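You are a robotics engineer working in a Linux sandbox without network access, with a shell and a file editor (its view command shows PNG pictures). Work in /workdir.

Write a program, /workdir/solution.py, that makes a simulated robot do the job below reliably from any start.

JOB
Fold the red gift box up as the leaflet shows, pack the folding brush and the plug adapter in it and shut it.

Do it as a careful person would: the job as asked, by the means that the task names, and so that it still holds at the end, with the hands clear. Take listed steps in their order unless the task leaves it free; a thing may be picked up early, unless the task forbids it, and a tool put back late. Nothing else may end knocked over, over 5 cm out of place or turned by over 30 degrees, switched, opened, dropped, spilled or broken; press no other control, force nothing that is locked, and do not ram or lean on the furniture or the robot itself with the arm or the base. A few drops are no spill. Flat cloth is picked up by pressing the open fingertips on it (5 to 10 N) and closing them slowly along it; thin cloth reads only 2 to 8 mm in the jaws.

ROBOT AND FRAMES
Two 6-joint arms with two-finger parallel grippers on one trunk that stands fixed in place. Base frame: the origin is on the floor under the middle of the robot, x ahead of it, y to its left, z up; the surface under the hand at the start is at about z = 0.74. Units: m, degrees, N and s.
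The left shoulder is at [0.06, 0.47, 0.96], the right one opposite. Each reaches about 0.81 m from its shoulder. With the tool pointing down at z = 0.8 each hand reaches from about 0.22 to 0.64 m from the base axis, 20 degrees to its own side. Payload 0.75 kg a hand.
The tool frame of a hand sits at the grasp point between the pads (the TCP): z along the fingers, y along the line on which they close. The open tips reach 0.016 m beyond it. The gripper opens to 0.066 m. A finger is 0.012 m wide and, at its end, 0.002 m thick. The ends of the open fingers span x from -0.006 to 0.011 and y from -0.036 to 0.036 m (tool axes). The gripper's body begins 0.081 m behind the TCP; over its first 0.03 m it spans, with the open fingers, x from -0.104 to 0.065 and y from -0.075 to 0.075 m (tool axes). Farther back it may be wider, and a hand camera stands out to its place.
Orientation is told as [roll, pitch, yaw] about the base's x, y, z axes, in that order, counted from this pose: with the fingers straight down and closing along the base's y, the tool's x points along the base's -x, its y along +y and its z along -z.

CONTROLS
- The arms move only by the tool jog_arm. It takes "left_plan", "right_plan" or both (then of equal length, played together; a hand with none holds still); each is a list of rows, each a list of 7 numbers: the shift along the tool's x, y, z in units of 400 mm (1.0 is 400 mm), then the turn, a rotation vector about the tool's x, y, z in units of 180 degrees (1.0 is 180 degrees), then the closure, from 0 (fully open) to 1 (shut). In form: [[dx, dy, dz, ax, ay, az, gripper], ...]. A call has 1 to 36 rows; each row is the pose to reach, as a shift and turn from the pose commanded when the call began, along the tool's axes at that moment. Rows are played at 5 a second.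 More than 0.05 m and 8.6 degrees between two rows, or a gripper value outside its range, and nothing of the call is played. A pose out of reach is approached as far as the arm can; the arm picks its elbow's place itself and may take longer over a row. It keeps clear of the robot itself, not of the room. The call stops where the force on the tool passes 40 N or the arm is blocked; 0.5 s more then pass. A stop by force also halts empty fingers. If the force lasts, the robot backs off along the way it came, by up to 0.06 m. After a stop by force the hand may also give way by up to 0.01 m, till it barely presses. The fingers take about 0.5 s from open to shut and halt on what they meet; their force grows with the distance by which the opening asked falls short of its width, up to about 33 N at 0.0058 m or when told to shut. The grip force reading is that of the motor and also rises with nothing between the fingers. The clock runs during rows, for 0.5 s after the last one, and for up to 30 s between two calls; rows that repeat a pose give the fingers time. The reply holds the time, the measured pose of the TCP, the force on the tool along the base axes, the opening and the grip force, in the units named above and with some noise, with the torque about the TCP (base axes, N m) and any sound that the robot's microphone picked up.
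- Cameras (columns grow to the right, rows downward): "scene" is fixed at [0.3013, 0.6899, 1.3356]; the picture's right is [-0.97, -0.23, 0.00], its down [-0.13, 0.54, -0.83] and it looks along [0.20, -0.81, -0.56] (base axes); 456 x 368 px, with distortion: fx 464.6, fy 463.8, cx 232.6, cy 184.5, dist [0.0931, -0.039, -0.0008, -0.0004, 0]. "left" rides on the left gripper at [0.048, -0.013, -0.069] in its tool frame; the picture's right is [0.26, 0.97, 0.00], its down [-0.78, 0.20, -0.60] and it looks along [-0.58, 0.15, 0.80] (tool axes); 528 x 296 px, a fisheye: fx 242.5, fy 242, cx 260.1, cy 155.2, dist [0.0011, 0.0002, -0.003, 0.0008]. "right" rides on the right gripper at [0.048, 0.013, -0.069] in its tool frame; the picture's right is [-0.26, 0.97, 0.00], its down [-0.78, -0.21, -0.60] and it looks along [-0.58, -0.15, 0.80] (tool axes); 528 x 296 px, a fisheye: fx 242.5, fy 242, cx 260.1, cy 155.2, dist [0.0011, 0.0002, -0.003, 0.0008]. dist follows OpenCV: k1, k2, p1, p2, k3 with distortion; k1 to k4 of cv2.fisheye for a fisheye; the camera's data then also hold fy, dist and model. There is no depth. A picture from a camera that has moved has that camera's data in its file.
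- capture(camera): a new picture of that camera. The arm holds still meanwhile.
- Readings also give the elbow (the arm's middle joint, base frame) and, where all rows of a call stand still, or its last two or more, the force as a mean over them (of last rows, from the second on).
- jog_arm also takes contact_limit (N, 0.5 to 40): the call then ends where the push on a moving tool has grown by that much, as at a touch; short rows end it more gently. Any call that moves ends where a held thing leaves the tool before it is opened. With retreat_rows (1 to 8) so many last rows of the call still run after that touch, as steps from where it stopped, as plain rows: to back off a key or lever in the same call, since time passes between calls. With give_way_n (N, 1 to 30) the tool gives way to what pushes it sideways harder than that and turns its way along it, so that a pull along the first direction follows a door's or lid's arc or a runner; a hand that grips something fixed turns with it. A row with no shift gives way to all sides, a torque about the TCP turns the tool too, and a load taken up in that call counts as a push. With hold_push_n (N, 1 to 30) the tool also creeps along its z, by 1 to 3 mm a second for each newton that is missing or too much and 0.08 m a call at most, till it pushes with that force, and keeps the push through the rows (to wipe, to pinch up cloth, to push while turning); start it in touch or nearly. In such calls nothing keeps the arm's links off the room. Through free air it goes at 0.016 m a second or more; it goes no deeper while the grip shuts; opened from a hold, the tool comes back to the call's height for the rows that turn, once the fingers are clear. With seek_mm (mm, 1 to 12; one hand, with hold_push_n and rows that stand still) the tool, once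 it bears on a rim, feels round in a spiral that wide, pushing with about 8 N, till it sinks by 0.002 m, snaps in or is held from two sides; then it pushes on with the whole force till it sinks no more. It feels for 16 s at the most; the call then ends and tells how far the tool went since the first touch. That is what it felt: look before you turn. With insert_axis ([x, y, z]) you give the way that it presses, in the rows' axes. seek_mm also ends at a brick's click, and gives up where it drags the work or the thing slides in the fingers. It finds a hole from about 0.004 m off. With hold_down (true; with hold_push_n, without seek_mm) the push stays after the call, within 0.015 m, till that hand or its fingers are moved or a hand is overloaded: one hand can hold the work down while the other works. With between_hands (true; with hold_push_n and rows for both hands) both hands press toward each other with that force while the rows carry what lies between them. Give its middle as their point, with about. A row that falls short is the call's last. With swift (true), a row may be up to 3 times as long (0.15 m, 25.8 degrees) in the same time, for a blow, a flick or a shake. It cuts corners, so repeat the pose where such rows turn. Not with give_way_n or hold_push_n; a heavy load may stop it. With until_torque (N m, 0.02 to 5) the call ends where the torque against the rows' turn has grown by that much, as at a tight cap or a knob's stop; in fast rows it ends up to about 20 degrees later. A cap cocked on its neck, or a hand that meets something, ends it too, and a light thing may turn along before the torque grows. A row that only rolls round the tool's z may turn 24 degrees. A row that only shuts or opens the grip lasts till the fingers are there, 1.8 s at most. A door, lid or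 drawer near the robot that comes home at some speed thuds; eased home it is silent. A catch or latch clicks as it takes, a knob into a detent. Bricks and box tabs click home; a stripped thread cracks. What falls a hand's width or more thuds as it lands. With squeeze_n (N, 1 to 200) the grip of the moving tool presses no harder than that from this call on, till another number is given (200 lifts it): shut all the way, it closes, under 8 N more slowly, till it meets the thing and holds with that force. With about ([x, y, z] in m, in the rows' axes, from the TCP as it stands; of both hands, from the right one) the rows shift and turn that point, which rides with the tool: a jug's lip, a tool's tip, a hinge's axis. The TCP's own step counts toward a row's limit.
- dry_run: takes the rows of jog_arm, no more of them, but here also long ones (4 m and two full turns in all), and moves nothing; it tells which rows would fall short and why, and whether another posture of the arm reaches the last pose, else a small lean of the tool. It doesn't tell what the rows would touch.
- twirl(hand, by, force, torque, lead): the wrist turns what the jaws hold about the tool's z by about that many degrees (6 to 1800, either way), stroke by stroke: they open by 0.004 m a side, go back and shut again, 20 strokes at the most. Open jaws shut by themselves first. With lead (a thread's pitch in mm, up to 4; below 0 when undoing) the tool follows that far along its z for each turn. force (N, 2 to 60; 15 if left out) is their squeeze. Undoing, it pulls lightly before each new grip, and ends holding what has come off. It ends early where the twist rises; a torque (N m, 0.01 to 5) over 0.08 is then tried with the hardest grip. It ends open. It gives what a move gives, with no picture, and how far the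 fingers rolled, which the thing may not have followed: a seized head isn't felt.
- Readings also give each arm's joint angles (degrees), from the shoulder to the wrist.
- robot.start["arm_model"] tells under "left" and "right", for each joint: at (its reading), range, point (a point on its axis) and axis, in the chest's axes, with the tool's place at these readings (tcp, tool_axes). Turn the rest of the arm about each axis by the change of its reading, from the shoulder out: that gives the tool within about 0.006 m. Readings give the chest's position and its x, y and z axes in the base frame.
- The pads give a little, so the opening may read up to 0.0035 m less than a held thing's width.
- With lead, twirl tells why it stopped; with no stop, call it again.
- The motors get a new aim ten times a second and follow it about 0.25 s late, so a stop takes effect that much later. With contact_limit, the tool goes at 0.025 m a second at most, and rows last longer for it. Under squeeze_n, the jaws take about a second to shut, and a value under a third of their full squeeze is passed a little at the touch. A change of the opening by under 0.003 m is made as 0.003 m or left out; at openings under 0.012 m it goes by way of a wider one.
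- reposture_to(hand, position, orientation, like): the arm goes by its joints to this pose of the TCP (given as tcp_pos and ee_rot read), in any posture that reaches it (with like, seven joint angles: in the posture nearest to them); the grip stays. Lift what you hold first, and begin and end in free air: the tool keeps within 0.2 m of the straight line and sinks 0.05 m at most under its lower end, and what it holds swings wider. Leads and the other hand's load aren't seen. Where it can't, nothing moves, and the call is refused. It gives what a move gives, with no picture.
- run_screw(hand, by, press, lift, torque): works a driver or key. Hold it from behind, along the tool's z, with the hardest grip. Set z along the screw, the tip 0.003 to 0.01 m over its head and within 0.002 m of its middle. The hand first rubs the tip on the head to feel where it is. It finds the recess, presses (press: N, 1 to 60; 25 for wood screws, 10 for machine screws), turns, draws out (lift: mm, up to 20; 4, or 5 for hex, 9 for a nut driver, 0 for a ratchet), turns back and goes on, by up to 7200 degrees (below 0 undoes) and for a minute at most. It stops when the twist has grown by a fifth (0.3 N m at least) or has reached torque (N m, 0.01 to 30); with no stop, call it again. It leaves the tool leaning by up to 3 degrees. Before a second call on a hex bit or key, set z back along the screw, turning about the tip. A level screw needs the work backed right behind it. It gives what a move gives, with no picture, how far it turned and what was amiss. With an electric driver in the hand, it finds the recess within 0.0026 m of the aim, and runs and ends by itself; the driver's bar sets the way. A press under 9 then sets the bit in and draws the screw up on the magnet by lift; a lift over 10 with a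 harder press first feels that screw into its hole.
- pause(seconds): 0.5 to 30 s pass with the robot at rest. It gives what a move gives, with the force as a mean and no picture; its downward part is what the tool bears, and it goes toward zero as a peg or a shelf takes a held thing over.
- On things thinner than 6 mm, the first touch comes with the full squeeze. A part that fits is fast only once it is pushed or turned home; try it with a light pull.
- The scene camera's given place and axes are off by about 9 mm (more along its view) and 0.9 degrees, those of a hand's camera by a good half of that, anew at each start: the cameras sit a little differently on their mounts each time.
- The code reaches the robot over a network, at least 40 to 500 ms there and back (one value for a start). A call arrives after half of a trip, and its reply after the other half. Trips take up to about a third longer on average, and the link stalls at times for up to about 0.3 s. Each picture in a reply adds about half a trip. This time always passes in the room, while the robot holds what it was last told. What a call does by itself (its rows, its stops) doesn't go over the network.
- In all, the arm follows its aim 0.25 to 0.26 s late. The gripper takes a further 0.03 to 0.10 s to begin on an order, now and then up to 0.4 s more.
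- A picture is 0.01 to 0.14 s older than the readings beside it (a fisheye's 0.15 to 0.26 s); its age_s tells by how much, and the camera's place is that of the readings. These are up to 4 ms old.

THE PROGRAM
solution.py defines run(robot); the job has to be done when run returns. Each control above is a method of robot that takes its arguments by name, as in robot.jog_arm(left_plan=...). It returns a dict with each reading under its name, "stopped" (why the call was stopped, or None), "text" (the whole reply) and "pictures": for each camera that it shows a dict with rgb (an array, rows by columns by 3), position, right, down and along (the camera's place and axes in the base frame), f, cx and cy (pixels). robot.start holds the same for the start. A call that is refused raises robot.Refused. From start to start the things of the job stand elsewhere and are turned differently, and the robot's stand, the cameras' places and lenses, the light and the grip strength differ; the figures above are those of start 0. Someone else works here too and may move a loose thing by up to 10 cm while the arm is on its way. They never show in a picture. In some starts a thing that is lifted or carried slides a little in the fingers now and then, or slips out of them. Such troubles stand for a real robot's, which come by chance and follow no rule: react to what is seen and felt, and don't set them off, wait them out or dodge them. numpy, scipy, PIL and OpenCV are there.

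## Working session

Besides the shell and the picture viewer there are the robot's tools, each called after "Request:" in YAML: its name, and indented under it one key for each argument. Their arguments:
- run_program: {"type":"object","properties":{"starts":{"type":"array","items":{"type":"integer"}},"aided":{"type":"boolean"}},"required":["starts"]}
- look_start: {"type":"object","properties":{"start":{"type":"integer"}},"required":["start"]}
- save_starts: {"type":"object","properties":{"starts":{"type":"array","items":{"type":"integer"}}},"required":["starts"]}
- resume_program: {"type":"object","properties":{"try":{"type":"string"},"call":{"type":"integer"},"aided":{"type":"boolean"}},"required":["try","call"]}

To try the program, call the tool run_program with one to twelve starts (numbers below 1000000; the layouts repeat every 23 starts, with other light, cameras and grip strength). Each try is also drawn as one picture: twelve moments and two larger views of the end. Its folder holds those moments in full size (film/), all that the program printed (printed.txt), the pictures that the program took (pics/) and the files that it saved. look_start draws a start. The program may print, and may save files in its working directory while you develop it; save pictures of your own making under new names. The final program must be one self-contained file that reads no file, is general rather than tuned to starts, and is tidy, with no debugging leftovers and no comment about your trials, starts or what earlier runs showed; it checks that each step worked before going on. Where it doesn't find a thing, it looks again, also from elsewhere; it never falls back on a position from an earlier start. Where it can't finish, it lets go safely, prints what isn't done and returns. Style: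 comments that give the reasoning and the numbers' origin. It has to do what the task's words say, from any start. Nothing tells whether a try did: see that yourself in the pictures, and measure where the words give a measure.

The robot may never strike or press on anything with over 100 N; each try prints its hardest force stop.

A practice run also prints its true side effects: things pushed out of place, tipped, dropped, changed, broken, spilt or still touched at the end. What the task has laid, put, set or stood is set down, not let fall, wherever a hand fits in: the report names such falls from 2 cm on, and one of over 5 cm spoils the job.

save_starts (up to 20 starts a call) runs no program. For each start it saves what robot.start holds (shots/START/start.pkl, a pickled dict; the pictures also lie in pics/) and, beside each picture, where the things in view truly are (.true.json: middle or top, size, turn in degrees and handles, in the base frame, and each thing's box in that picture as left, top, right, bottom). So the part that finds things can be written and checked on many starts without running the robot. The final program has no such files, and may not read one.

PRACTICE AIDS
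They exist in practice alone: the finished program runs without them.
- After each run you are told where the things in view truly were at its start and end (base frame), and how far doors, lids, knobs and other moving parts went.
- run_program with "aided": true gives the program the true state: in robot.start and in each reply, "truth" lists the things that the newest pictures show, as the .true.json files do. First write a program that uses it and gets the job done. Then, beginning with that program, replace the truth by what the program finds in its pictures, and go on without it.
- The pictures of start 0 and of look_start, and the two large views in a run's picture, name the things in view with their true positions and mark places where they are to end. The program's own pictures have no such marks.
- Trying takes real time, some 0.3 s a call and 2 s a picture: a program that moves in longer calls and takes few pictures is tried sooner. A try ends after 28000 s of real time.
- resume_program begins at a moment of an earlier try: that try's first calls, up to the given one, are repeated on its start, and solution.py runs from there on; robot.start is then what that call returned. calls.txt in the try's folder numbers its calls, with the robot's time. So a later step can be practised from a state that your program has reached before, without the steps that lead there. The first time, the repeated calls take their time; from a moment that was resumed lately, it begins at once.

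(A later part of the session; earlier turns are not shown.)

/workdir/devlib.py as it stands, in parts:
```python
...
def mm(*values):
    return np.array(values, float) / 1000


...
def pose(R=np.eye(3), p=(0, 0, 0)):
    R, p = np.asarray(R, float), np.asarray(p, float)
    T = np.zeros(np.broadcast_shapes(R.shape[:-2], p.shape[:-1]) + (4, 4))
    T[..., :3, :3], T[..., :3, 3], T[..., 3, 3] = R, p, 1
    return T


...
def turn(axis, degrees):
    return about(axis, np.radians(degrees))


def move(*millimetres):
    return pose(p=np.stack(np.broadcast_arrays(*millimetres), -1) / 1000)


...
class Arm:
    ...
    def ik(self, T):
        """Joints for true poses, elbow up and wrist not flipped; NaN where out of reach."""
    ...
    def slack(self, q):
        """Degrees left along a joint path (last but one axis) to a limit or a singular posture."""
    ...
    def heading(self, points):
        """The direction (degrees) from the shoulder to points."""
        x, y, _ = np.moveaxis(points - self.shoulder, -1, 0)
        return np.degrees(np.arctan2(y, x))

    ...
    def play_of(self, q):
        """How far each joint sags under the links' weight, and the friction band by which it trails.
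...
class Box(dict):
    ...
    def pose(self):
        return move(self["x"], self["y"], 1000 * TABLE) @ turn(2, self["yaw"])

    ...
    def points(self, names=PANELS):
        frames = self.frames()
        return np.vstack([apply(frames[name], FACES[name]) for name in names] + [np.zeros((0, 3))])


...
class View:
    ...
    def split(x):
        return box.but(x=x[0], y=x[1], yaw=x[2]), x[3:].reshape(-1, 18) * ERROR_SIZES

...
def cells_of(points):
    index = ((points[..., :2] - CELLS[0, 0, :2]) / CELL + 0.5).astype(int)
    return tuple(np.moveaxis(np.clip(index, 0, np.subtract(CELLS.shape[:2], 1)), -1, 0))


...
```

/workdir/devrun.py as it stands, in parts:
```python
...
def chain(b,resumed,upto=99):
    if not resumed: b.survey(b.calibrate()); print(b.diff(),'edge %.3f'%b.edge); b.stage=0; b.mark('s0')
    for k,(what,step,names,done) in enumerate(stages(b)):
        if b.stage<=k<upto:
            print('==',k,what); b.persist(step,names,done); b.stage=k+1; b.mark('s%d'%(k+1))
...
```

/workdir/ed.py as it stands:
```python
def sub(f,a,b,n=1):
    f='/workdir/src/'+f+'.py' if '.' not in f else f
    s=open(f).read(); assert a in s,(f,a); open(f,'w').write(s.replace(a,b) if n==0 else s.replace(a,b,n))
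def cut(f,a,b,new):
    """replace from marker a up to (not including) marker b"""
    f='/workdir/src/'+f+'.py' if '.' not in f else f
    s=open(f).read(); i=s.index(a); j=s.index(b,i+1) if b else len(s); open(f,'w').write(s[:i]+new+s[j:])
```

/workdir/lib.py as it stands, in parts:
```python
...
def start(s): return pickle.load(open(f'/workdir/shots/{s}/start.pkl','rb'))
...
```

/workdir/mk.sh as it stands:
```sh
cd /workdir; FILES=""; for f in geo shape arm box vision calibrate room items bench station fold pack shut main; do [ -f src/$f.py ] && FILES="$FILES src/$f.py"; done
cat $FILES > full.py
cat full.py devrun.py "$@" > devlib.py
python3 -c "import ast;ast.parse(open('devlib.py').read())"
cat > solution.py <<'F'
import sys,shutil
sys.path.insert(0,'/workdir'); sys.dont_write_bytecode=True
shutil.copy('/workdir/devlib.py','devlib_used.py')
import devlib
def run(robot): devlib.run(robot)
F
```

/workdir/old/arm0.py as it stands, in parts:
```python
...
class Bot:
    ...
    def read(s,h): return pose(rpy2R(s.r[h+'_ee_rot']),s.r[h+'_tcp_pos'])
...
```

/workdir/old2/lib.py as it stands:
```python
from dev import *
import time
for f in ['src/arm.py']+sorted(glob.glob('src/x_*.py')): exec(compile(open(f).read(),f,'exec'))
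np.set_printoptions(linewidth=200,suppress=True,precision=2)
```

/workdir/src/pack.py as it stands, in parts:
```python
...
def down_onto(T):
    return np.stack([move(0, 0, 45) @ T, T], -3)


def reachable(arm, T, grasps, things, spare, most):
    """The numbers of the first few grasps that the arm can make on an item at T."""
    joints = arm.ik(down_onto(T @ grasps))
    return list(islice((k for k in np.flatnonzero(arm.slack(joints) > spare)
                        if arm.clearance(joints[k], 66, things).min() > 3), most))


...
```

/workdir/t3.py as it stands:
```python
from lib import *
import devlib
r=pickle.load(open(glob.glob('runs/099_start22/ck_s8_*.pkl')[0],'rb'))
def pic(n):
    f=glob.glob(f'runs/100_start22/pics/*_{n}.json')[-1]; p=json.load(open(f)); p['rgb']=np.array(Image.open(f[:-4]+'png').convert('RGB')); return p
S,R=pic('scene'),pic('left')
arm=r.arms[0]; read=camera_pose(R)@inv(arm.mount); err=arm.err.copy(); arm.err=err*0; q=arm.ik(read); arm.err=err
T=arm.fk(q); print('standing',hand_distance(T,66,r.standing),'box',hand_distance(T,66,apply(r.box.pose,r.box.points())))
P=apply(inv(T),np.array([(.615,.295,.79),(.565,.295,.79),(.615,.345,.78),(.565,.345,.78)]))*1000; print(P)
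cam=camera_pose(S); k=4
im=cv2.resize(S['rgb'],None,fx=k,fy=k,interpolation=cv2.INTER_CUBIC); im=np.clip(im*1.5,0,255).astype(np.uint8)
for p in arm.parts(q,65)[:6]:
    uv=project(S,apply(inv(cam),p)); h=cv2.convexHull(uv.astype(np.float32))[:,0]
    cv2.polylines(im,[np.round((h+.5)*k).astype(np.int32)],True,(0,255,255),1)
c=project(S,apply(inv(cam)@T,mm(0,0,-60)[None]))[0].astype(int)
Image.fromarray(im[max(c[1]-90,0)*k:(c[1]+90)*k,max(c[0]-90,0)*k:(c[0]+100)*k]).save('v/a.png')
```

View /workdir/v/a.png

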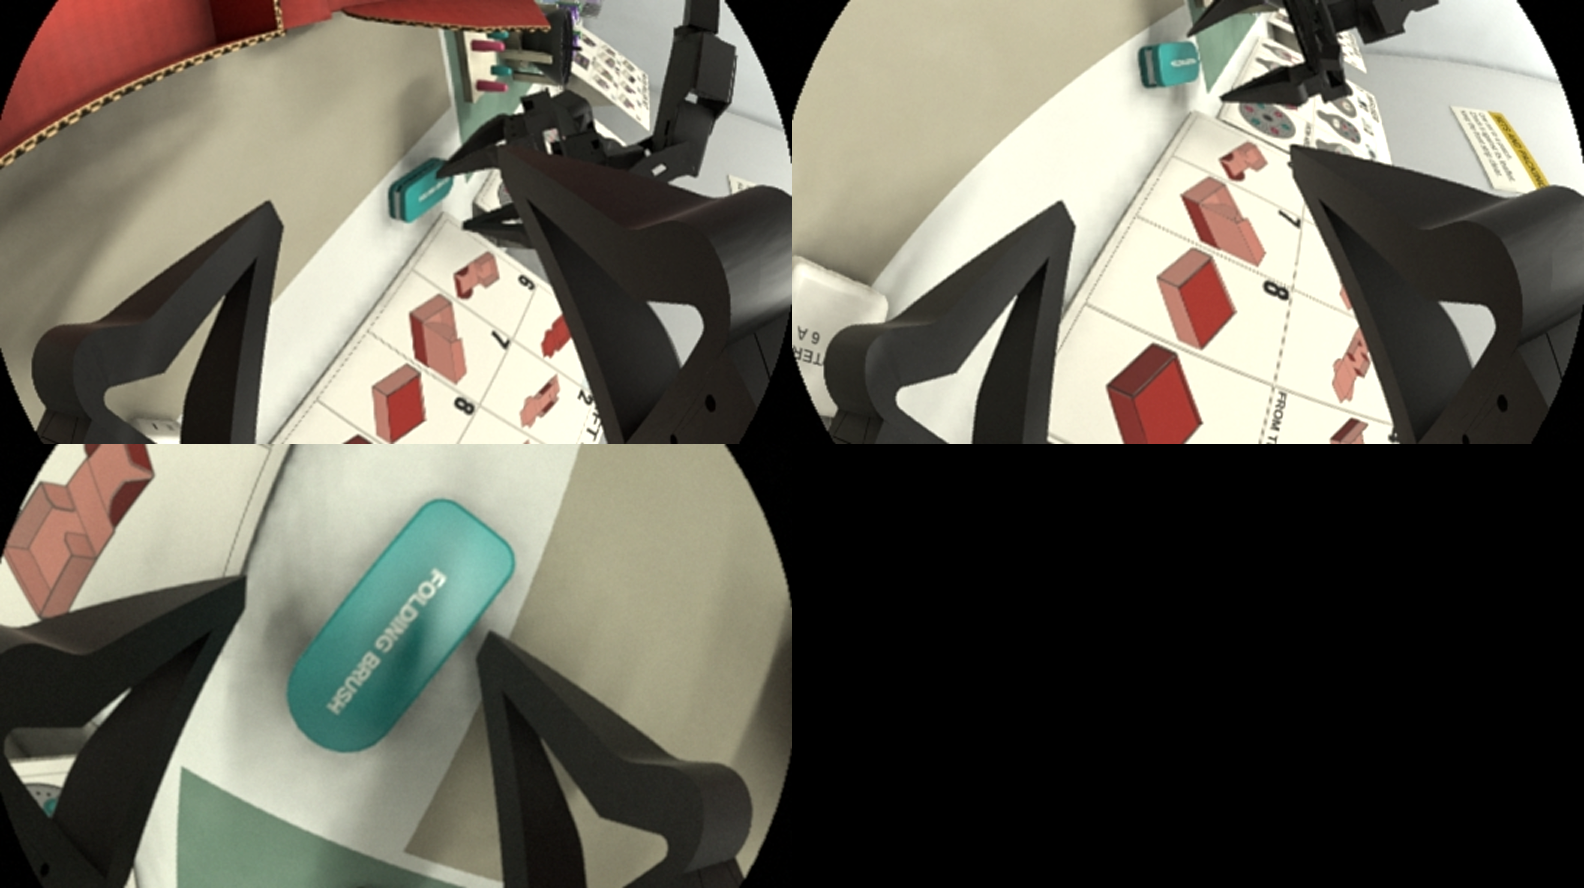

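```bash
cd /workdir; python3 - <<'E'
exec(open('t3.py').read().split("P=apply")[0])
print('q',np.degrees(q))
F=r.box.pose
G=pose(p=-F[:3,:3]@mm(7,-2,26))@T
for S_ in (T,G,move(0,0,45)@G):
    g=arm.ik(S_); sag,band=arm.play_of(g); print(np.degrees(g),arm.slack(g[None]),'sag',np.degrees(sag),'band',np.degrees(band))
print(np.degrees(arm.err[6:12]))
print(start(22)['arm_model']['left']['range'])
E
cat src/station.py
```

```text
standing 36.70937973714998 box 79.75048475720418
q [ -23.1   78.2   21.2  -17.9   57.2 -114.1]
[ -23.1   78.2   21.2  -17.9   57.2 -114.1] 6.210654502791588 sag [ 0.   1.5  0.7  0.   0.1 -0. ] band [0.3 0.9 0.5 0.1 0.1 0.2]
[ -23.1   77.5   27.7  -18.9   51.6 -112.3] 7.662391660543368 sag [ 0.   1.5  0.7  0.   0.1 -0. ] band [0.3 0.9 0.5 0.1 0.1 0.2]
[ -23.1   73.4   27.2  -18.1   56.1 -113.8] 12.168037749304926 sag [ 0.   1.5  0.7  0.   0.1 -0. ] band [0.3 0.9 0.5 0.1 0.1 0.2]
[-0.1 -0.  -0.1  3.8  1.8  0.5]
[[-175.0, 175.0], [-104.0, 70.0], [0.0, 0.0], [2.0, 178.0], [-175.0, 175.0], [-105.0, 126.0], [-175.0, 175.0]]


# ------------------------------------------------ where and how to do a step
# The arms reach only parts of the blank, so each step offers its ways as paths in the box's
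# frame, and the box is moved when none of them can be followed where it lies.

# `shared` picks the poses during which the other hand holds the box; `rising` names the panels
# that leave the table; `suits` may rule out arms and places.
Way = namedtuple("Way", "choice poses gap shared rising suits", defaults=[slice(None), (), lambda arm, frame: True])
Plan = namedtuple("Plan", "merit arm way hold")
ENOUGH, PLENTY = 6, 20            # degrees or mm to spare along a way


def straddle(hinge, roll, gap, spin, out=0, along=0, up=0):
    """One fingertip at a crease and the other `gap` farther out, rolled up about the first."""
    return (hinge @ move(out, along, up) @ turn(1, -roll) @ turn(2, -90 * spin) @ DOWN
            @ move(0, spin * gap / 2, 0) @ FINGERTIP)


def pressing(place, heading, tilt, spin, gap):
    """The fingertips down on a place (mm), the hand leaning back from `heading`."""
    T = move(*place) @ turn(2, heading) @ turn(1, -tilt) @ DOWN @ turn(2, spin) @ FINGERTIP
    return move(0, 0, place[2] - 1000 * apply(T, np.vstack(hand_parts(gap)[:2]))[:, 2].min()) @ T


def raised(box):
    """Points on the card that stands off the table."""
    points = box.points()
    return points[points[:, 2] > 0.008]


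def off_stand(frames, points):
    """Distance (mm) of card from the robot's stand, which overhangs the table: only flat card fits under it."""
    return 1000 * (apply(frames, points)[..., 0].min(-1, initial=1) - STAND[0])


def holds(boxes, places, gap, tilts=(12, 22, 32)):
    """Ways to press the blank down at one of the places, clear of its walls in each of these states."""
    walls, ways = np.vstack([raised(box) for box in boxes]), []
    for place, heading, tilt, spin in product(places, range(0, 360, 15), tilts, (0, 180)):
        T = pressing((*place, CARD), heading, tilt, spin, gap)
        poses = np.array([T @ move(0, 0, -30), T])
        if hand_distance(poses, gap, walls).min() > 4:
            ways.append(Way(None, poses, gap))
    return ways


def wall_grips(box):
    """Ways to pinch a standing wall from above: over it, around it and shut on it."""
    ways = []
    for name, spin in product(SIDES + ["front"] * int(box.locked), (1, -1)):
        thick, lean = 10 if name == "front" else CARD, 57 * np.cos(np.radians(box[name]))
        inside, gap = min(lean, 0) + CARD / 2 - thick - 8, abs(lean) + thick + 16
        poses = np.array([straddle(box.hinge(name), 0, gap, spin, inside, up=up) for up in (70, 12)]
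                         + [straddle(box.hinge(name), 0, thick, spin, CARD / 2 - thick, up=12)])
        if box[name] > 55 and hand_distance(poses, gap, box.points(family("lid"))).min() > 10:
            ways.append(Way(name, poses, gap))
    return ways


def partners(way, offers):
    """The other hand's offers that keep clear of a way: the ways, their poses and their distances."""
    if offers is None:
        return None
    poses = np.array([offer.poses for offer in offers])
    hand = apply(way.poses[way.shared], hand_points(way.gap)).reshape(-1, 3)
    room = np.array([hand_distance(offer.poses[-1], offer.gap, hand) for offer in offers])
    keep = np.flatnonzero(room > 5)
    return [offers[k] for k in keep], poses[keep], room[keep]


class Worker(Bench):
    """Chooses among ways, moves the box to suit them, and has the moves that all steps share."""

    holder = None                 # the arm that last held the box down
    failures = 0                  # how often the present step has been tried in vain
    berth = 4                     # mm by which the card is to pass other things

    def ease(self, arm, T, gap, scenery):
        """What the arm has to spare along true poses: to its limits, the stand, the table's edge and things."""
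        q = arm.ik(T)
        slack = arm.slack(q)
        if slack < 0:
            return slack
        return min(slack, arm.off_stand(q, gap).min() + 5, 1000 * (T[:, 1, 3].min() - self.edge) - 15,
                   hand_distance(T, gap, scenery).min() - 4)

    def plan(self, frame, options, scenery):
        """The best arm, way and hold with the box at `frame`, or None."""
        best = Plan(0, None, None, None)
        for arm, (way, offers) in product(self.arms, options):
            ease = min(self.ease(arm, frame @ way.poses, way.gap, scenery), PLENTY)
            if ease < ENOUGH or off_stand(frame, self.box.points(way.rising)) < 0 or not way.suits(arm, frame):
                continue
            if offers is None:
                best = max(best, Plan(ease + PLENTY, arm, way, None), key=lambda plan: plan.merit)
                continue
            other, (hold_ways, poses, room) = self.other(arm), offers
            joints, room = other.ik(frame @ poses), np.minimum(room, PLENTY)
            slack = np.minimum(other.slack(joints), ease)
            bounds = (slack + room) * (slack >= ENOUGH)
            for k in np.argsort(-bounds)[:8]:
                if bounds[k] > best.merit:
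                    hold = hold_ways[k]
                    both = min(ease, self.ease(other, frame @ hold.poses, hold.gap, scenery))
                    links = np.vstack(other.parts(joints[k, -1], hold.gap)[-2:])
                    free = np.all(arm.clearance(arm.ik(frame @ way.poses[way.shared]), way.gap, links) > 10)
                    if free and both >= ENOUGH and both + room[k] > best.merit:
                        best = Plan(both + room[k], arm, way, hold)
        return best if best.arm else None

    def better_place(self, options, scenery):
        """The places by which to slide the box, weighing the way against what is then to spare; or None."""
        box, distance = self.box, distance_map(scenery)
        card = box.points()
        low = card[card[:, 2] < 0.07]
        walls = card[(card[:, 2] > 0.008) & (card[:, 2] < STAND[1] - TABLE)]

        def margins(frames):
            points = apply(frames, low)
            # Flat panels may jut 25 mm over the table's edge, and reach 65 mm under the stand.
            return np.stack([distance[cells_of(points)].min(-1) - self.berth,
                             1000 * (points[..., 1].min(-1) - self.edge) + 25,
                             off_stand(frames, low) + 65, off_stand(frames, walls)], -1)

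        def free(start, end):
            return np.all(margins(polyline([start, end], 0.005, 1)) > now - 1)

        def cost_from(place):
            return np.hypot(x - place["x"], y - place["y"]) / 25 + np.abs(wrap(yaw - place["yaw"])) / (10 if box.locked else 4)

        # A flat blank can be dragged but not turned: the fingertips have too little leverage on it.
        yaws = range(-180, 180, 10) if wall_grips(box) else [box["yaw"]]
        x, y, yaw = np.array(list(product(range(250, 460, 15), range(-290, 200, 20), yaws))).T
        places, cost, now = box.but(x=x, y=y, yaw=yaw).pose, cost_from(box), np.minimum(margins(box.pose), 0)
        room, best, blocked = np.zeros(len(places)), (-np.inf, None), (-np.inf, None)
        for batch in np.array_split(np.argsort(cost), 60):
            if 2 * PLENTY - cost[batch[0]] < best[0]:
                break
            room[batch] = margins(places[batch]).min(-1)
            batch = batch[room[batch] > 0]
            slack = np.max([arm.slack(arm.ik(places[batch, None] @ way.poses))
                            * (off_stand(places[batch], box.points(way.rising)[::2]) > 6)
                            for arm, (way, _) in product(self.arms, options)], 0)
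            for k, spare, price in zip(batch, slack, cost[batch] + np.maximum(15 - room[batch], 0) / 3):
                if spare >= ENOUGH + 2 and min(spare, PLENTY) + PLENTY - price > best[0]:
                    plan = self.plan(places[k], options, scenery)
                    if plan and plan.merit - price > best[0] and free(box.pose, places[k]):
                        best = plan.merit - price, [places[k]]
                    elif plan and plan.merit - price > blocked[0]:
                        blocked = plan.merit - price, places[k]
        if best[1] is None and blocked[1] is not None:
            # There is no straight way, so the box goes by a roomy place between.
            detours = np.argsort(cost + cost_from(box.at(blocked[1])) - np.minimum(room, 20) / 4)
            return next(([via, blocked[1]] for via in places[detours[room[detours] > 0][:600]]
                         if free(via, blocked[1]) and free(box.pose, via)), None)
        return best[1]

    def shift_box(self, goal, scenery):
        """Slide the box toward a pose, as far as one grip goes: by a wall or, while flat, by pressing on it."""
        path, best = polyline([self.box.pose, goal], 0.012, 3), ((1, 0),)
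        for grips in (wall_grips(self.box), holds([self.box], [(0, 0), (0, 185)][:1 + (not self.box["back"])], 66, (12,))):
            for arm, grip in product(self.arms, grips):
                if self.ease(arm, path[0] @ grip.poses, grip.gap, scenery) > 2:
                    eases = np.array([self.ease(arm, F @ grip.poses, grip.gap, scenery) for F in path] + [0])
                    count = np.argmax(eases <= 2)
                    best = max(best, ((count, eases[:count].min()), arm, grip), key=lambda entry: entry[0])
            if best[0][0] > 1:
                break
        else:
            raise Trouble("the box cannot be taken hold of to move it")
        (count, _), arm, grip = best
        self.clear_for(arm, path[:count] @ grip.poses[-1], grip.gap)
        self.approach(arm, grip.poses[0], grip.gap)
        self.work(arm, grip.poses[1])
        F = path[count - 1]
        if grip.choice:
            if self.grip(arm, self.box.pose @ grip.poses[2], 15) < 1.2:
                raise Trouble("the wall was missed")
            try:
                self.go(arm, *path[1:count] @ grip.poses[2], hold=2)
            finally:
                if apart(arm.now, F @ grip.poses[2])[0] > 0.006:
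                    self.berth += 8       # it has run into something that the survey made too small
                self.box = self.box.at(arm.now @ inv(grip.poses[2]))
        else:
            # Fingertips slip on card unless they press hard, and then they lag: so they also push ahead.
            self.go(arm, arm.goal, push=8, hold=1)
            ahead = (F @ grip.poses[1] - arm.goal)[:3, 3]
            self.go(arm, *path[1:count] @ grip.poses[1], push=3.5 * unit(ahead) - 8 * Z, degrees=3, hold=2)
            self.box = self.box.at(F)
        self.release(arm, grip.gap, self.box.pose @ grip.poses[1])
        self.leave(arm, self.box.pose @ grip.poses[0])
        self.look()

    def station(self, ways, offers=None):
        """Choose an arm and one of the ways, and for the other arm one of the offers; move the box if need be."""
        if self.failures > 1:     # the way that seems best has not worked, so others get their turn
            ways = [ways[k] for k in np.random.default_rng(self.failures).permutation(len(ways))[::2]]
        options = [(way, partners(way, offers)) for way in ways]
        options = [(way, offers) for way, offers in options if offers is None or offers[0]]
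        for _ in range(7):
            scenery = self.scenery()
            plan = self.plan(self.box.pose, options, scenery)
            if plan:
                self.clear_for(plan.arm, self.box.pose @ plan.way.poses, plan.way.gap)
                return plan.arm, plan.way.choice, plan.hold
            if places := self.better_place(options, scenery):
                self.shift_box(places[0], scenery)
            elif not make_room(self, options):
                break
        raise Trouble("the box cannot be got to where the next step is within reach")

    # ---- shared moves

    def clear_for(self, arm, poses, gap):
        """Send the other hand away if it is near this arm's path."""
        other, q = self.other(arm), arm.ik(poses)
        if not other.busy and hand_distance(other.goal, other.gap, np.vstack([np.vstack(arm.parts(k, gap)) for k in q])) < 40:
            self.park(other)

    def work(self, arm, *poses, **how):
        """Follow poses in the box's frame."""
        self.go(arm, *self.box.pose @ np.array(poses), **how)

    def approach(self, arm, T, gap):
        """Come to a pose in the box's frame and, unless the other hand has the box, make sure it is there."""
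        self.reach(arm, self.box.pose @ T, gap)
        arm.busy = True
        if not self.other(arm).busy:
            self.glance(arm)

    def hold(self, arm, way, force):
        self.holder = arm
        self.approach(arm, way.poses[0], way.gap)
        self.work(arm, way.poses[1], step=0.008)
        self.go(arm, arm.goal, push=force, hold=1)

    def grip(self, arm, T, squeeze, push=0.0, least=4):
        """Shut the fingers with that force (N) till they go no farther or are within `least`. Gives the opening."""
        for _ in range(6):
            before = arm.gap
            self.go(arm, T, gap=0, push=push, hold=4, squeeze_n=squeeze)
            if abs(arm.gap - before) < 1.5 or arm.gap < least:
                break
        return arm.gap

    def release(self, arm, gap, T=None):
        if abs(arm.gap - gap) > 3:
            self.go(arm, arm.goal if T is None else T, gap=gap, hold=5, squeeze_n=200)

    def leave(self, arm, T=None):
        """Draw the hand off, by default along its fingers."""
        self.go(arm, arm.goal @ move(0, 0, -40) if T is None else T)
        arm.busy = False

    def anchor(self, arm, T):
        """The hand has drawn the blank along, and stands at that pose in its frame."""
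        shift = 1000 * (arm.now - self.box.pose @ T)[:, 3]
        self.box = self.box.but(x=self.box["x"] + shift[0], y=self.box["y"] + shift[1])

    def back_off(self):
        """After trouble: let go of the card and get the hands off it."""
        for arm in sorted(self.arms, key=lambda arm: arm is self.holder):
            moves = [lambda: self.release(arm, min(arm.gap + 16, 66)), lambda: self.leave(arm),
                     lambda: self.go(arm, move(0, 0, 40) @ arm.goal)]
            for step in moves * arm.busy:
                try:
                    step()
                except Trouble:
                    pass
            arm.busy = False

    def persist(self, step, names, done):
        """Repeat a step, which sees to one of the names, until a look shows all of them done."""
        self.failures = 0
        while todo := [name for name in names if not done(name)]:
            if self.failures > 5:
                raise Trouble(f"it did not work with: {', '.join(todo)}".replace("_", " "))
            try:
                step(self, todo)
            except Trouble as trouble:
                print(f"Starting the step over: {trouble}.")
                self.back_off()
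            self.look()
            self.failures += not any(map(done, todo))
```

```bash
cd /workdir; cat > solution.py <<'E'
import numpy as np
from scipy.spatial.transform import Rotation
def run(robot):
    print(robot.start['text'][:900])
    R=Rotation.from_euler('xyz',robot.start['left_ee_rot'],degrees=True).as_matrix()@np.diag([-1,1,-1])
    def jog(v):
        d=R.T@np.array(v)/400
        r=robot.jog_arm(left_plan=[[*(d*k/3).tolist(),0,0,0,0] for k in (1,2,3,3,3)])
        print(v,r['stopped'],r['left_tcp_pos'],r['left_force'],r['left_torque'],r['left_joint angles'],[l for l in r['text'].split('\n') if not l.startswith(('left','right','chest','time'))])
    for v in ([0,0,10],[0,0,10],[0,0,10],[0,0,10],[-10,4,0],[0,0,-10],[0,0,-10],[0,0,-10],[0,0,-10]): jog(v)
E
```

```text
(no output)
```

Request:
resume_program:
  try: "099_start22"
  call: 664

```text
start 22: the program ran to its end; ended at 1249 s after 9 calls; force stops 0; side effects: gb brush is still touched; picture: runs/102_start22/film.png
truly, at the start (base frame, m): red gift box middle [0.357, -0.088, 0.741], turned 37.0 degrees; folding brush middle [0.66, 0.152, 0.75], turned 73.0 degrees; red gift box inside top [0.356, -0.087, 0.743], turned 37.0 degrees; plug adapter middle [0.616, -0.172, 0.751], turned -158.0 degrees; red gift box left front ear middle [0.318, -0.234, 0.741], turned to -0.0 degrees (shut 90.0, open 0.0); red gift box front wall middle [0.415, -0.164, 0.741], turned to -0.0 degrees (shut 90.0, open 0.0); red gift box wall top middle [0.435, -0.189, 0.741], turned to -0.0 degrees (shut 90.0, open 0.0); red gift box left side middle [0.262, -0.161, 0.741], turned to 0.0 degrees (shut 90.0, open 0.0); red gift box inner wall middle [0.454, -0.214, 0.741],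 turned to -0.0 degrees (shut 90.0, open 0.0); red gift box right lid wing middle [0.329, 0.127, 0.741], turned to 0.0 degrees (shut 90.0, open 0.0); red gift box right back ear middle [0.397, 0.058, 0.741], turned to 0.0 degrees (shut 90.0, open 0.0); red gift box lid middle [0.245, 0.059, 0.741], turned to -0.0 degrees (shut 90.0, open 0.0); red gift box back wall middle [0.3, -0.012, 0.741], turned to -0.0 degrees (shut 90.0, open 0.0); red gift box lid flap middle [0.193, 0.127, 0.741], turned to -0.0 degrees (shut 90.0, open 0.0); red gift box left back ear middle [0.206, -0.087, 0.741], turned to 0.0 degrees (shut 90.0, open 0.0); red gift box right front ear middle [0.509, -0.089, 0.741], turned to -0.0 degrees (shut 90.0, open 0.0)
truly, at the end (base frame, m): red gift box middle [0.36, -0.026, 0.741], turned -10.0 degrees; folding brush middle [0.66, 0.151, 0.75], turned 73.0 degrees; red gift box inside top [0.36, -0.024, 0.743], turned -10.0 degrees; plug adapter middle [0.616, -0.172, 0.751], turned -158.0 degrees; long finger middle [0.615, 0.295, 0.766], turned -90.0 degrees; long finger middle [0.565, 0.295, 0.766], turned -90.0 degrees; short finger middle [0.615, 0.345, 0.76], turned -90.0 degrees; short finger middle [0.515, 0.295, 0.76], turned -90.0 degrees; red gift box right lid wing middle [0.478, 0.098, 0.838], turned to 71.4 degrees (shut 90.0, open 0.0); short finger middle [0.565, 0.345, 0.76], turned -90.0 degrees; long finger middle [0.515, 0.345, 0.766], turned -90.0 degrees; red gift box wall top middle [0.349, -0.089, 0.799], turned to 81.1 degrees (shut 90.0, open 0.0); red gift box right back ear middle [0.433, 0.027, 0.77], turned to 86.4 degrees (shut 90.0, open 0.0); gift box leaflet middle [0.82, -0.022, 0.873], turned -91.0 degrees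; red gift box lid middle [0.388, 0.125, 0.822], turned to 0.4 degrees (shut 90.0, open 0.0); red gift box lid flap middle [0.396, 0.173, 0.887], turned to 40.2 degrees (shut 90.0, open 0.0)
truly, parts that move: red gift box left front ear turns from 90 (shut) to 0 (open) degrees: -0 at the start, -0 to -0 on the way, -0 at the end; red gift box front wall turns from 90 (shut) to 0 (open) degrees: -0 at the start, -0 to -0 on the way, -0 at the end; red gift box wall top turns from 90 (shut) to 0 (open) degrees: -0 at the start, -0 to 81.1 on the way, 81.1 at the end; red gift box left side turns from 90 (shut) to 0 (open) degrees: 0 at the start, 0 to 0 on the way, 0 at the end; red gift box inner wall turns from 90 (shut) to 0 (open) degrees: -0 at the start, -0 to 98.1 on the way, 98.1 at the end; red gift box right lid wing turns from 90 (shut) to 0 (open) degrees: 0 at the start, 0 to 71.4 on the way, 71.4 at the end; red gift box right back ear turns from 90 (shut) to 0 (open) degrees: 0 at the start, 0 to 86.4 on the way, 86.4 at the end; red gift box lid turns from 90 (shut) to 0 (open) degrees: -0 at the start, -0 to 0.4 on the way, 0.4 at the end
time_s: 1234.3
left_tcp_pos: [0.6628, 0.1566, 0.7987]
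left_ee_rot: [-13.6, 25.3, 94.5]
left_force: [-28.9, 12.2, 8.0]
left_torque: [0.01, -0.01, 0.03]
left_finger_gap: 0.0659
left_grip_force: 0.0
left_joint angles: [23.1, 68.1, 0.0, 30.0, 17.7, 58.6, 114.4]
left_elbow: [0.337, 0.3521, 1.0161]
right_tcp_pos: [0.2967, -0.0941, 1.0382]
right_ee_rot: [-3.6, -16.6, 63.3]
right_force: [0.7, 0.2, -1.4]
right_torque: [0.01, 0.03, -0.1]
right_finger_gap: 0.0655
right_grip_force: 0.1
right_joint angles: [58.9, 5.4, 0.0, 89.1, -2.5, 68.7, -3.4]
right_elbow: [0.105, -0.3951, 1.2531]
left joints allow a turn about the tool's z of: [290.0, -60.0]
chest position: [0.0001, -0.0002, 0.9601]
chest axes: [[1.0, 0.0, 0.0], [0.0, 1.0, 0.0], [0.0, 0.0, 1.0]]
[0, 0, 10] None [0.6626, 0.1565, 0.7997] [-5.7, 2.2, 5.7] [0.0, 0.12, -0.05] [23.1, 68.2, 0.0, 29.5, 17.7, 59.2, 114.5] []
[0, 0, 10] None [0.6598, 0.1583, 0.7962] [-0.1, 0.1, 2.4] [-0.06, -0.04, -0.03] [23.1, 68.3, 0.0, 29.9, 17.5, 59.7, 114.6] []
[0, 0, 10] None [0.6581, 0.159, 0.7998] [-7.3, 3.8, 1.1] [-0.07, -0.1, -0.03] [23.1, 68.1, 0.0, 29.4, 17.3, 61.1, 115.1] []
[0, 0, 10] None [0.6566, 0.1599, 0.8024] [-2.1, 0.0, 0.0] [-0.1, -0.02, 0.0] [23.0, 68.0, 0.0, 28.9, 17.1, 62.2, 115.6] []
[-10, 4, 0] None [0.6454, 0.1654, 0.7944] [14.3, -6.4, -3.0] [0.07, 0.13, 0.07] [23.0, 63.7, 0.0, 38.9, 17.8, 57.4, 114.2] []
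[0, 0, -10] None [0.6469, 0.1648, 0.7933] [4.0, -3.3, -1.9] [0.06, 0.08, 0.03] [23.0, 63.7, 0.0, 39.4, 18.0, 56.4, 113.8] []
[0, 0, -10] None [0.6482, 0.164, 0.7904] [3.0, -1.2, -0.2] [0.11, 0.05, 0.0] [23.0, 63.7, 0.0, 39.9, 18.3, 55.2, 113.3] []
[0, 0, -10] None [0.6494, 0.1638, 0.7845] [2.3, -0.8, 1.7] [0.07, 0.09, 0.01] [23.0, 64.2, 0.0, 40.3, 18.6, 53.9, 112.8] []
[0, 0, -10] None [0.6491, 0.1642, 0.7748] [5.5, -2.9, 2.8] [0.07, -0.03, 0.05] [23.0, 65.0, 0.0, 40.6, 18.9, 52.8, 112.3] []
```

```bash
cd /workdir; python3 - <<'E'
from ed import *
sub('pack','''    joints = arm.ik(down_onto(T @ grasps))
    return list(islice((k for k in np.flatnonzero(arm.slack(joints) > spare)
''','''    # At full stretch the joints change fast, and the last look may yet move the aim outward by 5 mm.
    farther = turn(2, arm.heading(T[:3, 3]))[:3, 0] * 0.005
    joints, stretched = (arm.ik(down_onto(S @ grasps)) for S in (T, pose(p=farther) @ T))
    return list(islice((k for k in np.flatnonzero((arm.slack(joints) > spare) & (arm.slack(stretched) > 3))
''')
sub('station','''            # Flat panels may jut 25 mm over the table's edge, and reach 65 mm under the stand.
            return np.stack([distance[cells_of(points)].min(-1) - self.berth,
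                             1000 * (points[..., 1].min(-1) - self.edge) + 25,
''','''            # Flat panels may jut 25 mm over the table's edge, and reach 65 mm under the stand.
            # The leaflets lean along the far side, from x = 0.66 m on at the nearest.
            return np.stack([distance[cells_of(points)].min(-1) - self.berth,
                             1000 * (points[..., 1].min(-1) - self.edge) + 25, 660 - 1000 * points[..., 0].max(-1),
''')
E
cat fk.sh; cat fake.py; cat src/main.py
```

```text
cd /workdir; export OMP_NUM_THREADS=1 OPENBLAS_NUM_THREADS=1
echo "${@:-$(seq 0 22)}" | tr ' ' '\n' | xargs -P2 -n1 python3 fake.py 2>&1 | sort -n > f1.txt
# kinematic stand-in: perfect tracking, no physics, no pictures
from lib import *
import traceback
CUR=[None]
class Rb:
    def __init__(s,st): s.start=st
class FakeBench(Worker):
    def __init__(s,n):
        super().__init__(Rb(start(n))); CUR[0]=s; s.n=n; s.box=box_true(truth(n)); s.items={it.name:true_item(n,it) for it in ITEMS}; s.out=[]; s.rows=0; s.shifts=0
        s.edge=EDGE[n]/1000; x0=.452 if n in(1,3,4,5,6,14,15,17,19,20,22) else .404; y0=s.edge+.51
        H=np.zeros(CELLS.shape[:2]); x,y=CELLS[...,0]-x0,CELLS[...,1]-y0
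        H[(x>.048)&(x<.2)&(y>.016)&(y<.11)]=.055; H[(x>.072)&(y>.14)]=.12; s.standing=standing_points(H); s.reply={'text':'click','stopped':None,'time_s':1}; s.low=(99,99)
    def together(s,tracks,hold=0,**o):
        for arm,J,gap,push in tracks:
            if np.isnan(J).any(): raise Trouble('NaN')
            if gap is not None: arm.gap=float(np.ravel(gap)[-1]); arm.closure=closure_for(arm.gap)
            s.low=(min(s.low[0],arm.slack(np.array(J))),min(s.low[1],arm.off_stand(np.array(J),arm.gap).min()))
            arm.q=arm.aim=J[-1]
        s.rows+=len(J)+hold
    def sync(s,arm,q): pass
    def view(s,arm=None): return None
    def look(s): s.overview(); s.loose={}
    def glance(s,arm,*a): pass
    def anchor(s,*a): pass
    def expect(s,**k):
        f=sys._getframe(1)
        if f.f_code.co_name=='stroke' and 'top' in f.f_locals: k={n:s.box[n]+25 for n in k}
        super().expect(**k)
    def note_item(s,it,*a): return it
    def grip(s,arm,T,sq,push=0,least=4):
        f=sys._getframe(1); n=f.f_code.co_name; s.go(arm,T)
        arm.gap=f.f_locals['span']+f.f_locals['inset'] if n=='stand_up' and least!=4 else dict(press_home=8.6,take=39,crease_lid=9).get(n,2.2); arm.closure=1
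        if n=='press_home': s.clicks+=2
        return arm.gap
    def shift_box(s,goal,sc):
        super().shift_box(goal,sc); s.shifts+=1; s.out.append('(%.0f,%.0f,%.0f)'%(s.box['x'],s.box['y'],s.box['yaw']))
    def station(s,*a):
        r=super().station(*a); s.out.append(r[0].hand[0].upper()); return r
    def park(s,arm): s.out.append('p'); super().park(arm)
def find_item(it,v,al): return CUR[0].items[it.name].copy(),1
_f=slide
def slide(b,it,*a):
    b.out.append('~'+it.name[0]); r=_f(b,it,*a); b.out.append('%.0f,%.0f~'%tuple(b.items[it.name][:2,3]*1000)); return r
_d=drag
def drag(b,it,*a):
    b.out.append('DRAG'); _d(b,it,*a); b.out.append('%.0f,%.0f~'%tuple(b.items[it.name][:2,3]*1000))
import lib; lib.find_item=find_item; lib.slide=slide; lib.drag=drag
EDGE=[-352,-252,-352,-300,-252,-304,-252,-300,-352,-304,-400,-304,-304,-352,-304,-252,-352,-252,-404,-352,-252,-300,-252]
if __name__=='__main__':
  for n in map(int,sys.argv[1:]):
    b=FakeBench(n); t=time.time(); b.overview()
    for name,step,names,done in stages(b):
        b.out.append('|'+step.__name__[:1]+step.__name__.split('_')[1][:2])
        try:
            while todo:=[k for k in names if not done(k)]: step(b,todo); b.look()
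        except Trouble as e: b.out.append('FAIL %s @%s'%(e,'/'.join(f.name for f in traceback.extract_tb(e.__traceback__)[1:]))); break
        if b.low[0]<1 or b.low[1]<0: b.out.append('LOW%.0f/%.0f'%b.low)
        b.low=(99,99)
    print(n,'%ds'%(time.time()-t),'shifts',b.shifts,'rows',b.rows,''.join(b.out),flush=True)


# ----------------------------------------------------------------- the job

def stages(bench):
    """The leaflet's steps: what is to be done, by which step, to what, and how it shows to be done."""
    def past(angle):
        return lambda name: bench.box[name] > angle

    return [("raise the sides", raise_panel, SIDES, past(55)),
            ("set the sides upright", overbend_side, SIDES, past(78)),
            ("fold the ears in", fold_ear, EARS, past(65)),
            ("crease the front wall", crease_front, ["front"], past(15)),
            ("raise it and roll the inner wall over", roll_inner_wall, ["front"], past(84)),
            ("press its tabs home", press_tabs, ["tabs"], lambda _: bench.clicks >= TABS),
            ("raise the lid's wings", raise_panel, WINGS, past(50)),
            ("raise the flap and the back wall", raise_back, ["back"], past(25)),
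            ("pack the brush and the adapter", pack_item, list(KINDS), lambda name: lies_well(bench, name)),
            ("crease the lid", crease_lid, ["lid"], past(12)),
            ("tuck the wings and the flap in", tuck_lid, ["flap"], past(82)),
            ("press the lid flush", press_lid, ["lid"], lambda _: bench.box["back"] + bench.box["lid"] > 178.5)]


def run(robot):
    bench = Worker(robot)
    todo = stages(bench)
    try:
        bench.survey(bench.calibrate())
        while todo:
            bench.persist(*todo[0][1:])
            todo.pop(0)
        print("The box is folded, packed and shut.")
    except (Trouble, ValueError, IndexError, np.linalg.LinAlgError) as trouble:
        bench.back_off()
        print(f"Giving up: {trouble}. Not done: {'; '.join(stage[0] for stage in todo)}.")
```

```bash
cd /workdir; (sh fk.sh > /dev/null 2>&1 &) ; cat > exp.py <<'E'
def body(b,resumed):
    b.verbose=True; chain(b,resumed,9)
E
sh mk.sh exp.py; cp runs/099_start22/ck_s8_657.pkl resume.pkl; cat src/items.py
```

```text
# ---------------------------------------------------------- seeing the items
# An item's frame stands on the table under the middle of its body, x along it. It is found by
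# its colour and by probes: pairs of places on either side of an edge, of which the inner one
# must be lighter or greener (sign 1), darker (-1) or just different (0).

GLARE = np.log(255)               # brightness of an overexposed patch, which hides edges
CONTRAST = 0.15                   # a step that counts as a clear edge
Item = namedtuple("Item", "name size reach quarters channel coloured probes least")


def tealness(view):
    return np.maximum(greenness(view) - 0.2, 0)


def paleness(view):
    """The weakest colour's share of the strongest: over 0.75 on white in any cast, under 0.5 on card and brush."""
    return (view.rgb.min(2) + 10) / (view.rgb.max(2) + 10)


def face_probes(middle, u, v, sign, share=0.8):
    """Probes (place, way out, face's normal, sign) round a face with half sides u and v."""
    normal = unit(np.cross(u, v))
    return [(middle + k * a + t * b, k * unit(a), normal, sign)
            for a, b in ((u, v), (v, u)) for k in (1, -1)
            for t in np.linspace(-share, share, 2 + int(np.linalg.norm(b) / 8))]


def probe_table(*groups):
    """The probes' columns, and which of them belong to each group."""
    numbers = np.repeat(range(len(groups)), [len(group) for group in groups])
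    return [np.array(column, float) for column in zip(*sum(groups, []))] + [np.eye(len(groups))[numbers]]


def adapter(size, prongs, printed):
    """Its top is lighter than all around it. Its prongs and two lines of print tell which way it lies."""
    u, v, w = np.diag(size) / 2
    faces = (u, v), (v, -u), (-u, -v), (-v, u)
    groups = [face_probes(2 * w, u, v, 1),
              [probe for out, along in faces for probe in face_probes(out + w, along, w, 0, 0.6)],
              [(w + x * X + k * (prongs + 2 * j * Y), k * j * Y, Z, 0) for x in (29, 33, 37) for k in (-1, 1) for j in (-1, 1)],
              [(2 * w + (7 * k, y, 0), 1.5 * k * X, Z, -2) for y in range(-12, 13, 3) for k in (-1, 1)]]
    return Item("plug adapter", size, 41, range(4), brightness, lambda view: paleness(view) > 0.6,
                probe_table(*groups[:3 + printed]), 0.52)


# Sizes in mm from the pictures; `reach` is along x, prongs included; `quarters` are the turns to
# tell apart; `least` is a score between what the item gets and what other things do.
ADAPTER = adapter((45.5, 37.5, 22), 9 * Y, True)
BRUSH = Item("folding brush", (96, 41, 20), 48, range(1), tealness, lambda view: tealness(view) > 0.1,
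             probe_table(face_probes(20 * Z, 47.5 * X, 19.5 * Y, 1, 0.6)), 0.38)
ITEMS = BRUSH, ADAPTER
# How each lies at first, and how else after a fall: upside down, which hardly changes the brush, or on a side.
KINDS = {BRUSH.name: [BRUSH],
         ADAPTER.name: [ADAPTER, adapter((45.5, 37.5, 22), 9 * Y, False), adapter((45.5, 22, 37.5), 9 * Z, False)]}


def item_points(item, T):
    """Points on the item's top."""
    back, half = -item.size[0] / 2, item.size[1] / 2
    corners = np.array([(back, -half), (item.reach, -half), (item.reach, half), (back, half)])
    return apply(T, face(corners) + (item.size[2] - CARD / 2) / 1000 * Z)


def nearness(view, points):
    """A picture counts by how large things appear in it."""
    return (0.3 / np.linalg.norm(points - view.camera[:3, 3], axis=-1)) ** 2


def item_scores(item, views, images, T, width):
    """How well the item fits at each pose (0 to 1), with probes that reach `width` mm to either side."""
    place, way, normal, sign, groups = item.probes
    inner, outer = (apply(T, (place + k * width * way) / 1000) for k in (-1, 1))
    total, weights = 0, 0
    for view, image in zip(views, images):
        inside, outside = view.at(image, inner), view.at(image, outer)
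        step = np.tanh(np.where(sign, sign * (inside - outside), np.abs(inside - outside)) / CONTRAST)
        facing = np.maximum(unit(apply(inv(T), view.camera[:3, 3])) @ normal.T, 0)
        weight = np.isfinite(step) * facing * nearness(view, T[:, None, :3, 3])
        weight[np.minimum(inside, outside) > GLARE] *= 0.3
        total, weights = total + np.nan_to_num(weight * step), weights + weight
    # Every group of probes has to fit, so they are joined by their geometric mean.
    return np.exp(np.log(np.maximum(total @ groups / ((weights + 0.05) @ groups), 0.02)).mean(1))


def likely_poses(item, views, images, allowed):
    """The allowed places where, seen from above, there is most of a step on all sides of the item's top."""
    rows, columns = np.nonzero(allowed)
    tops = np.float32([view.at(image, CELLS + item.size[2] / 1000 * Z) for view, image in zip(views, images)])
    near = np.float32([nearness(view, CELLS[rows, columns]) for view in views])
    slopes = np.stack(np.gradient(tops, axis=(1, 2)), -1)
    best, yaws = np.zeros(CELLS.shape[:2], np.float32), np.zeros(CELLS.shape[:2])
    for yaw in range(0, 180, 15):
        R, sides = turn(2, yaw)[:2, :2], []
        for axis in (0, 1):
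            steps = np.tanh(2 * slopes @ np.float32(R[:, axis]) / CONTRAST)
            for k in (1, -1):
                places = [k * R[:, axis] * item.size[axis] + t * R[:, 1 - axis] * item.size[1 - axis]
                          for t in (-0.6, 0, 0.6)]
                side = np.mean([np.roll(steps, -np.round(p / 2000 / CELL).astype(int), (1, 2))[:, rows, columns]
                                for p in places], 0)
                sides.append(-k * np.nansum(near * side, 0) / (np.sum(near * np.isfinite(side), 0) + 0.3))
        score = np.mean(sides, 0) + np.min(sides, 0)
        better = score > best[rows, columns]
        best[rows[better], columns[better]], yaws[rows[better], columns[better]] = score[better], yaw
    peaks = np.nonzero((best == cv2.dilate(best, np.ones((9, 9)))) & (best > 0))
    return (pose(p=CELLS[peaks]) @ turn(2, yaws[peaks]))[np.argsort(-best[peaks])[:5]]


def find_item(item, views, allowed):
    """The item's best pose on the allowed cells, and its score."""
    images, colours = ([np.float32(measure(view)) for view in views] for measure in (item.channel, item.coloured))
    x, y, yaw = np.array(list(product(range(-2, 3), repeat=3))).T
    found = [(0, np.eye(4))]
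    for T, quarter in product(likely_poses(item, views, images, allowed), item.quarters):
        T = T @ turn(2, 90 * quarter)
        for shift, angle, width in ((3, 10, 3), (1.5, 4, 2.5), (0.7, 1.5, 2)):
            tried = T @ move(shift * x, shift * y, 0) @ turn(2, angle * yaw)
            scores = item_scores(item, views, images, tried, width)
            T = tried[scores.argmax()]
        top = apply(T, np.c_[x * item.size[0] / 6, y * item.size[1] / 6, 0 * x + item.size[2]][None, ::5] / 1000)
        shares = np.array([view.at(colour, top) for view, colour in zip(views, colours)])
        found.append((scores.max() * min(1.5 * np.nansum(shares) / (np.isfinite(shares).sum() + 1), 1), T))
    score, T = max(found, key=lambda pair: pair[0])
    return T, score
```

Request:
resume_program:
  try: "099_start22"
  call: 657
  aided: true

```text
start 22: the program ran to its end; ended at 1350 s after 77 calls; force stops 0; side effects: none; picture: runs/103_start22/film.png
truly, at the start (base frame, m): red gift box middle [0.357, -0.088, 0.741], turned 37.0 degrees; folding brush middle [0.66, 0.152, 0.75], turned 73.0 degrees; red gift box inside top [0.356, -0.087, 0.743], turned 37.0 degrees; plug adapter middle [0.616, -0.172, 0.751], turned -158.0 degrees; red gift box left front ear middle [0.318, -0.234, 0.741], turned to -0.0 degrees (shut 90.0, open 0.0); red gift box front wall middle [0.415, -0.164, 0.741], turned to -0.0 degrees (shut 90.0, open 0.0); red gift box wall top middle [0.435, -0.189, 0.741], turned to -0.0 degrees (shut 90.0, open 0.0); red gift box left side middle [0.262, -0.161, 0.741], turned to 0.0 degrees (shut 90.0, open 0.0); red gift box inner wall middle [0.454, -0.214, 0.741], turned to -0.0 degrees (shut 90.0, open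 0.0); red gift box right lid wing middle [0.329, 0.127, 0.741], turned to 0.0 degrees (shut 90.0, open 0.0); red gift box right back ear middle [0.397, 0.058, 0.741], turned to 0.0 degrees (shut 90.0, open 0.0); red gift box lid middle [0.245, 0.059, 0.741], turned to -0.0 degrees (shut 90.0, open 0.0); red gift box back wall middle [0.3, -0.012, 0.741], turned to -0.0 degrees (shut 90.0, open 0.0); red gift box lid flap middle [0.193, 0.127, 0.741], turned to -0.0 degrees (shut 90.0, open 0.0); red gift box left back ear middle [0.206, -0.087, 0.741], turned to 0.0 degrees (shut 90.0, open 0.0); red gift box right front ear middle [0.509, -0.089, 0.741], turned to -0.0 degrees (shut 90.0, open 0.0)
truly, at the end (base frame, m): red gift box middle [0.36, -0.026, 0.741], turned -10.0 degrees; folding brush middle [0.362, 0.012, 0.753], turned 169.0 degrees; red gift box inside top [0.36, -0.024, 0.743], turned -10.0 degrees; plug adapter middle [0.337, -0.042, 0.754], turned -101.0 degrees; red gift box lid flap middle [0.396, 0.173, 0.887], turned to 40.2 degrees (shut 90.0, open 0.0); red gift box left lid wing middle [0.294, 0.131, 0.838], turned to 72.1 degrees (shut 90.0, open 0.0); red gift box lid middle [0.388, 0.125, 0.822], turned to 0.4 degrees (shut 90.0, open 0.0); red gift box wall top middle [0.349, -0.089, 0.799], turned to 81.1 degrees (shut 90.0, open 0.0); red gift box inner wall middle [0.349, -0.085, 0.771], turned to 98.1 degrees (shut 90.0, open 0.0); red gift box front wall middle [0.348, -0.092, 0.77], turned to 89.6 degrees (shut 90.0, open 0.0); red gift box left side middle [0.27, -0.01, 0.77], turned to 89.9 degrees (shut 90.0, open 0.0); red gift box right lid wing middle [0.478, 0.098, 0.838], turned to 71.4 degrees (shut 90.0, open 0.0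); red gift box left back ear middle [0.311, 0.049, 0.77], turned to 86.5 degrees (shut 90.0, open 0.0); red gift box back wall middle [0.376, 0.06, 0.761], turned to 42.3 degrees (shut 90.0, open 0.0); red gift box right side middle [0.45, -0.043, 0.77], turned to 89.8 degrees (shut 90.0, open 0.0); red gift box right back ear middle [0.433, 0.027, 0.77], turned to 86.4 degrees (shut 90.0, open 0.0)
truly, parts that move: red gift box left front ear turns from 90 (shut) to 0 (open) degrees: -0 at the start, -27.9 to 149.8 on the way, 89.6 at the end; red gift box front wall turns from 90 (shut) to 0 (open) degrees: -0 at the start, -1.1 to 90.5 on the way, 89.6 at the end; red gift box wall top turns from 90 (shut) to 0 (open) degrees: -0 at the start, -0.2 to 98.4 on the way, 81.1 at the end; red gift box left side turns from 90 (shut) to 0 (open) degrees: 0 at the start, 0 to 148.6 on the way, 89.9 at the end; red gift box inner wall turns from 90 (shut) to 0 (open) degrees: -0 at the start, -0 to 109.1 on the way, 98.1 at the end; red gift box right lid wing turns from 90 (shut) to 0 (open) degrees: 0 at the start, 0 to 123.9 on the way, 71.4 at the end; red gift box right back ear turns from 90 (shut) to 0 (open) degrees: 0 at the start, -36.9 to 148.6 on the way, 86.4 at the end; red gift box lid turns from 90 (shut) to 0 (open) degrees: -0 at the start, -1 to 7.8 on the way, 0.4 at the end
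```

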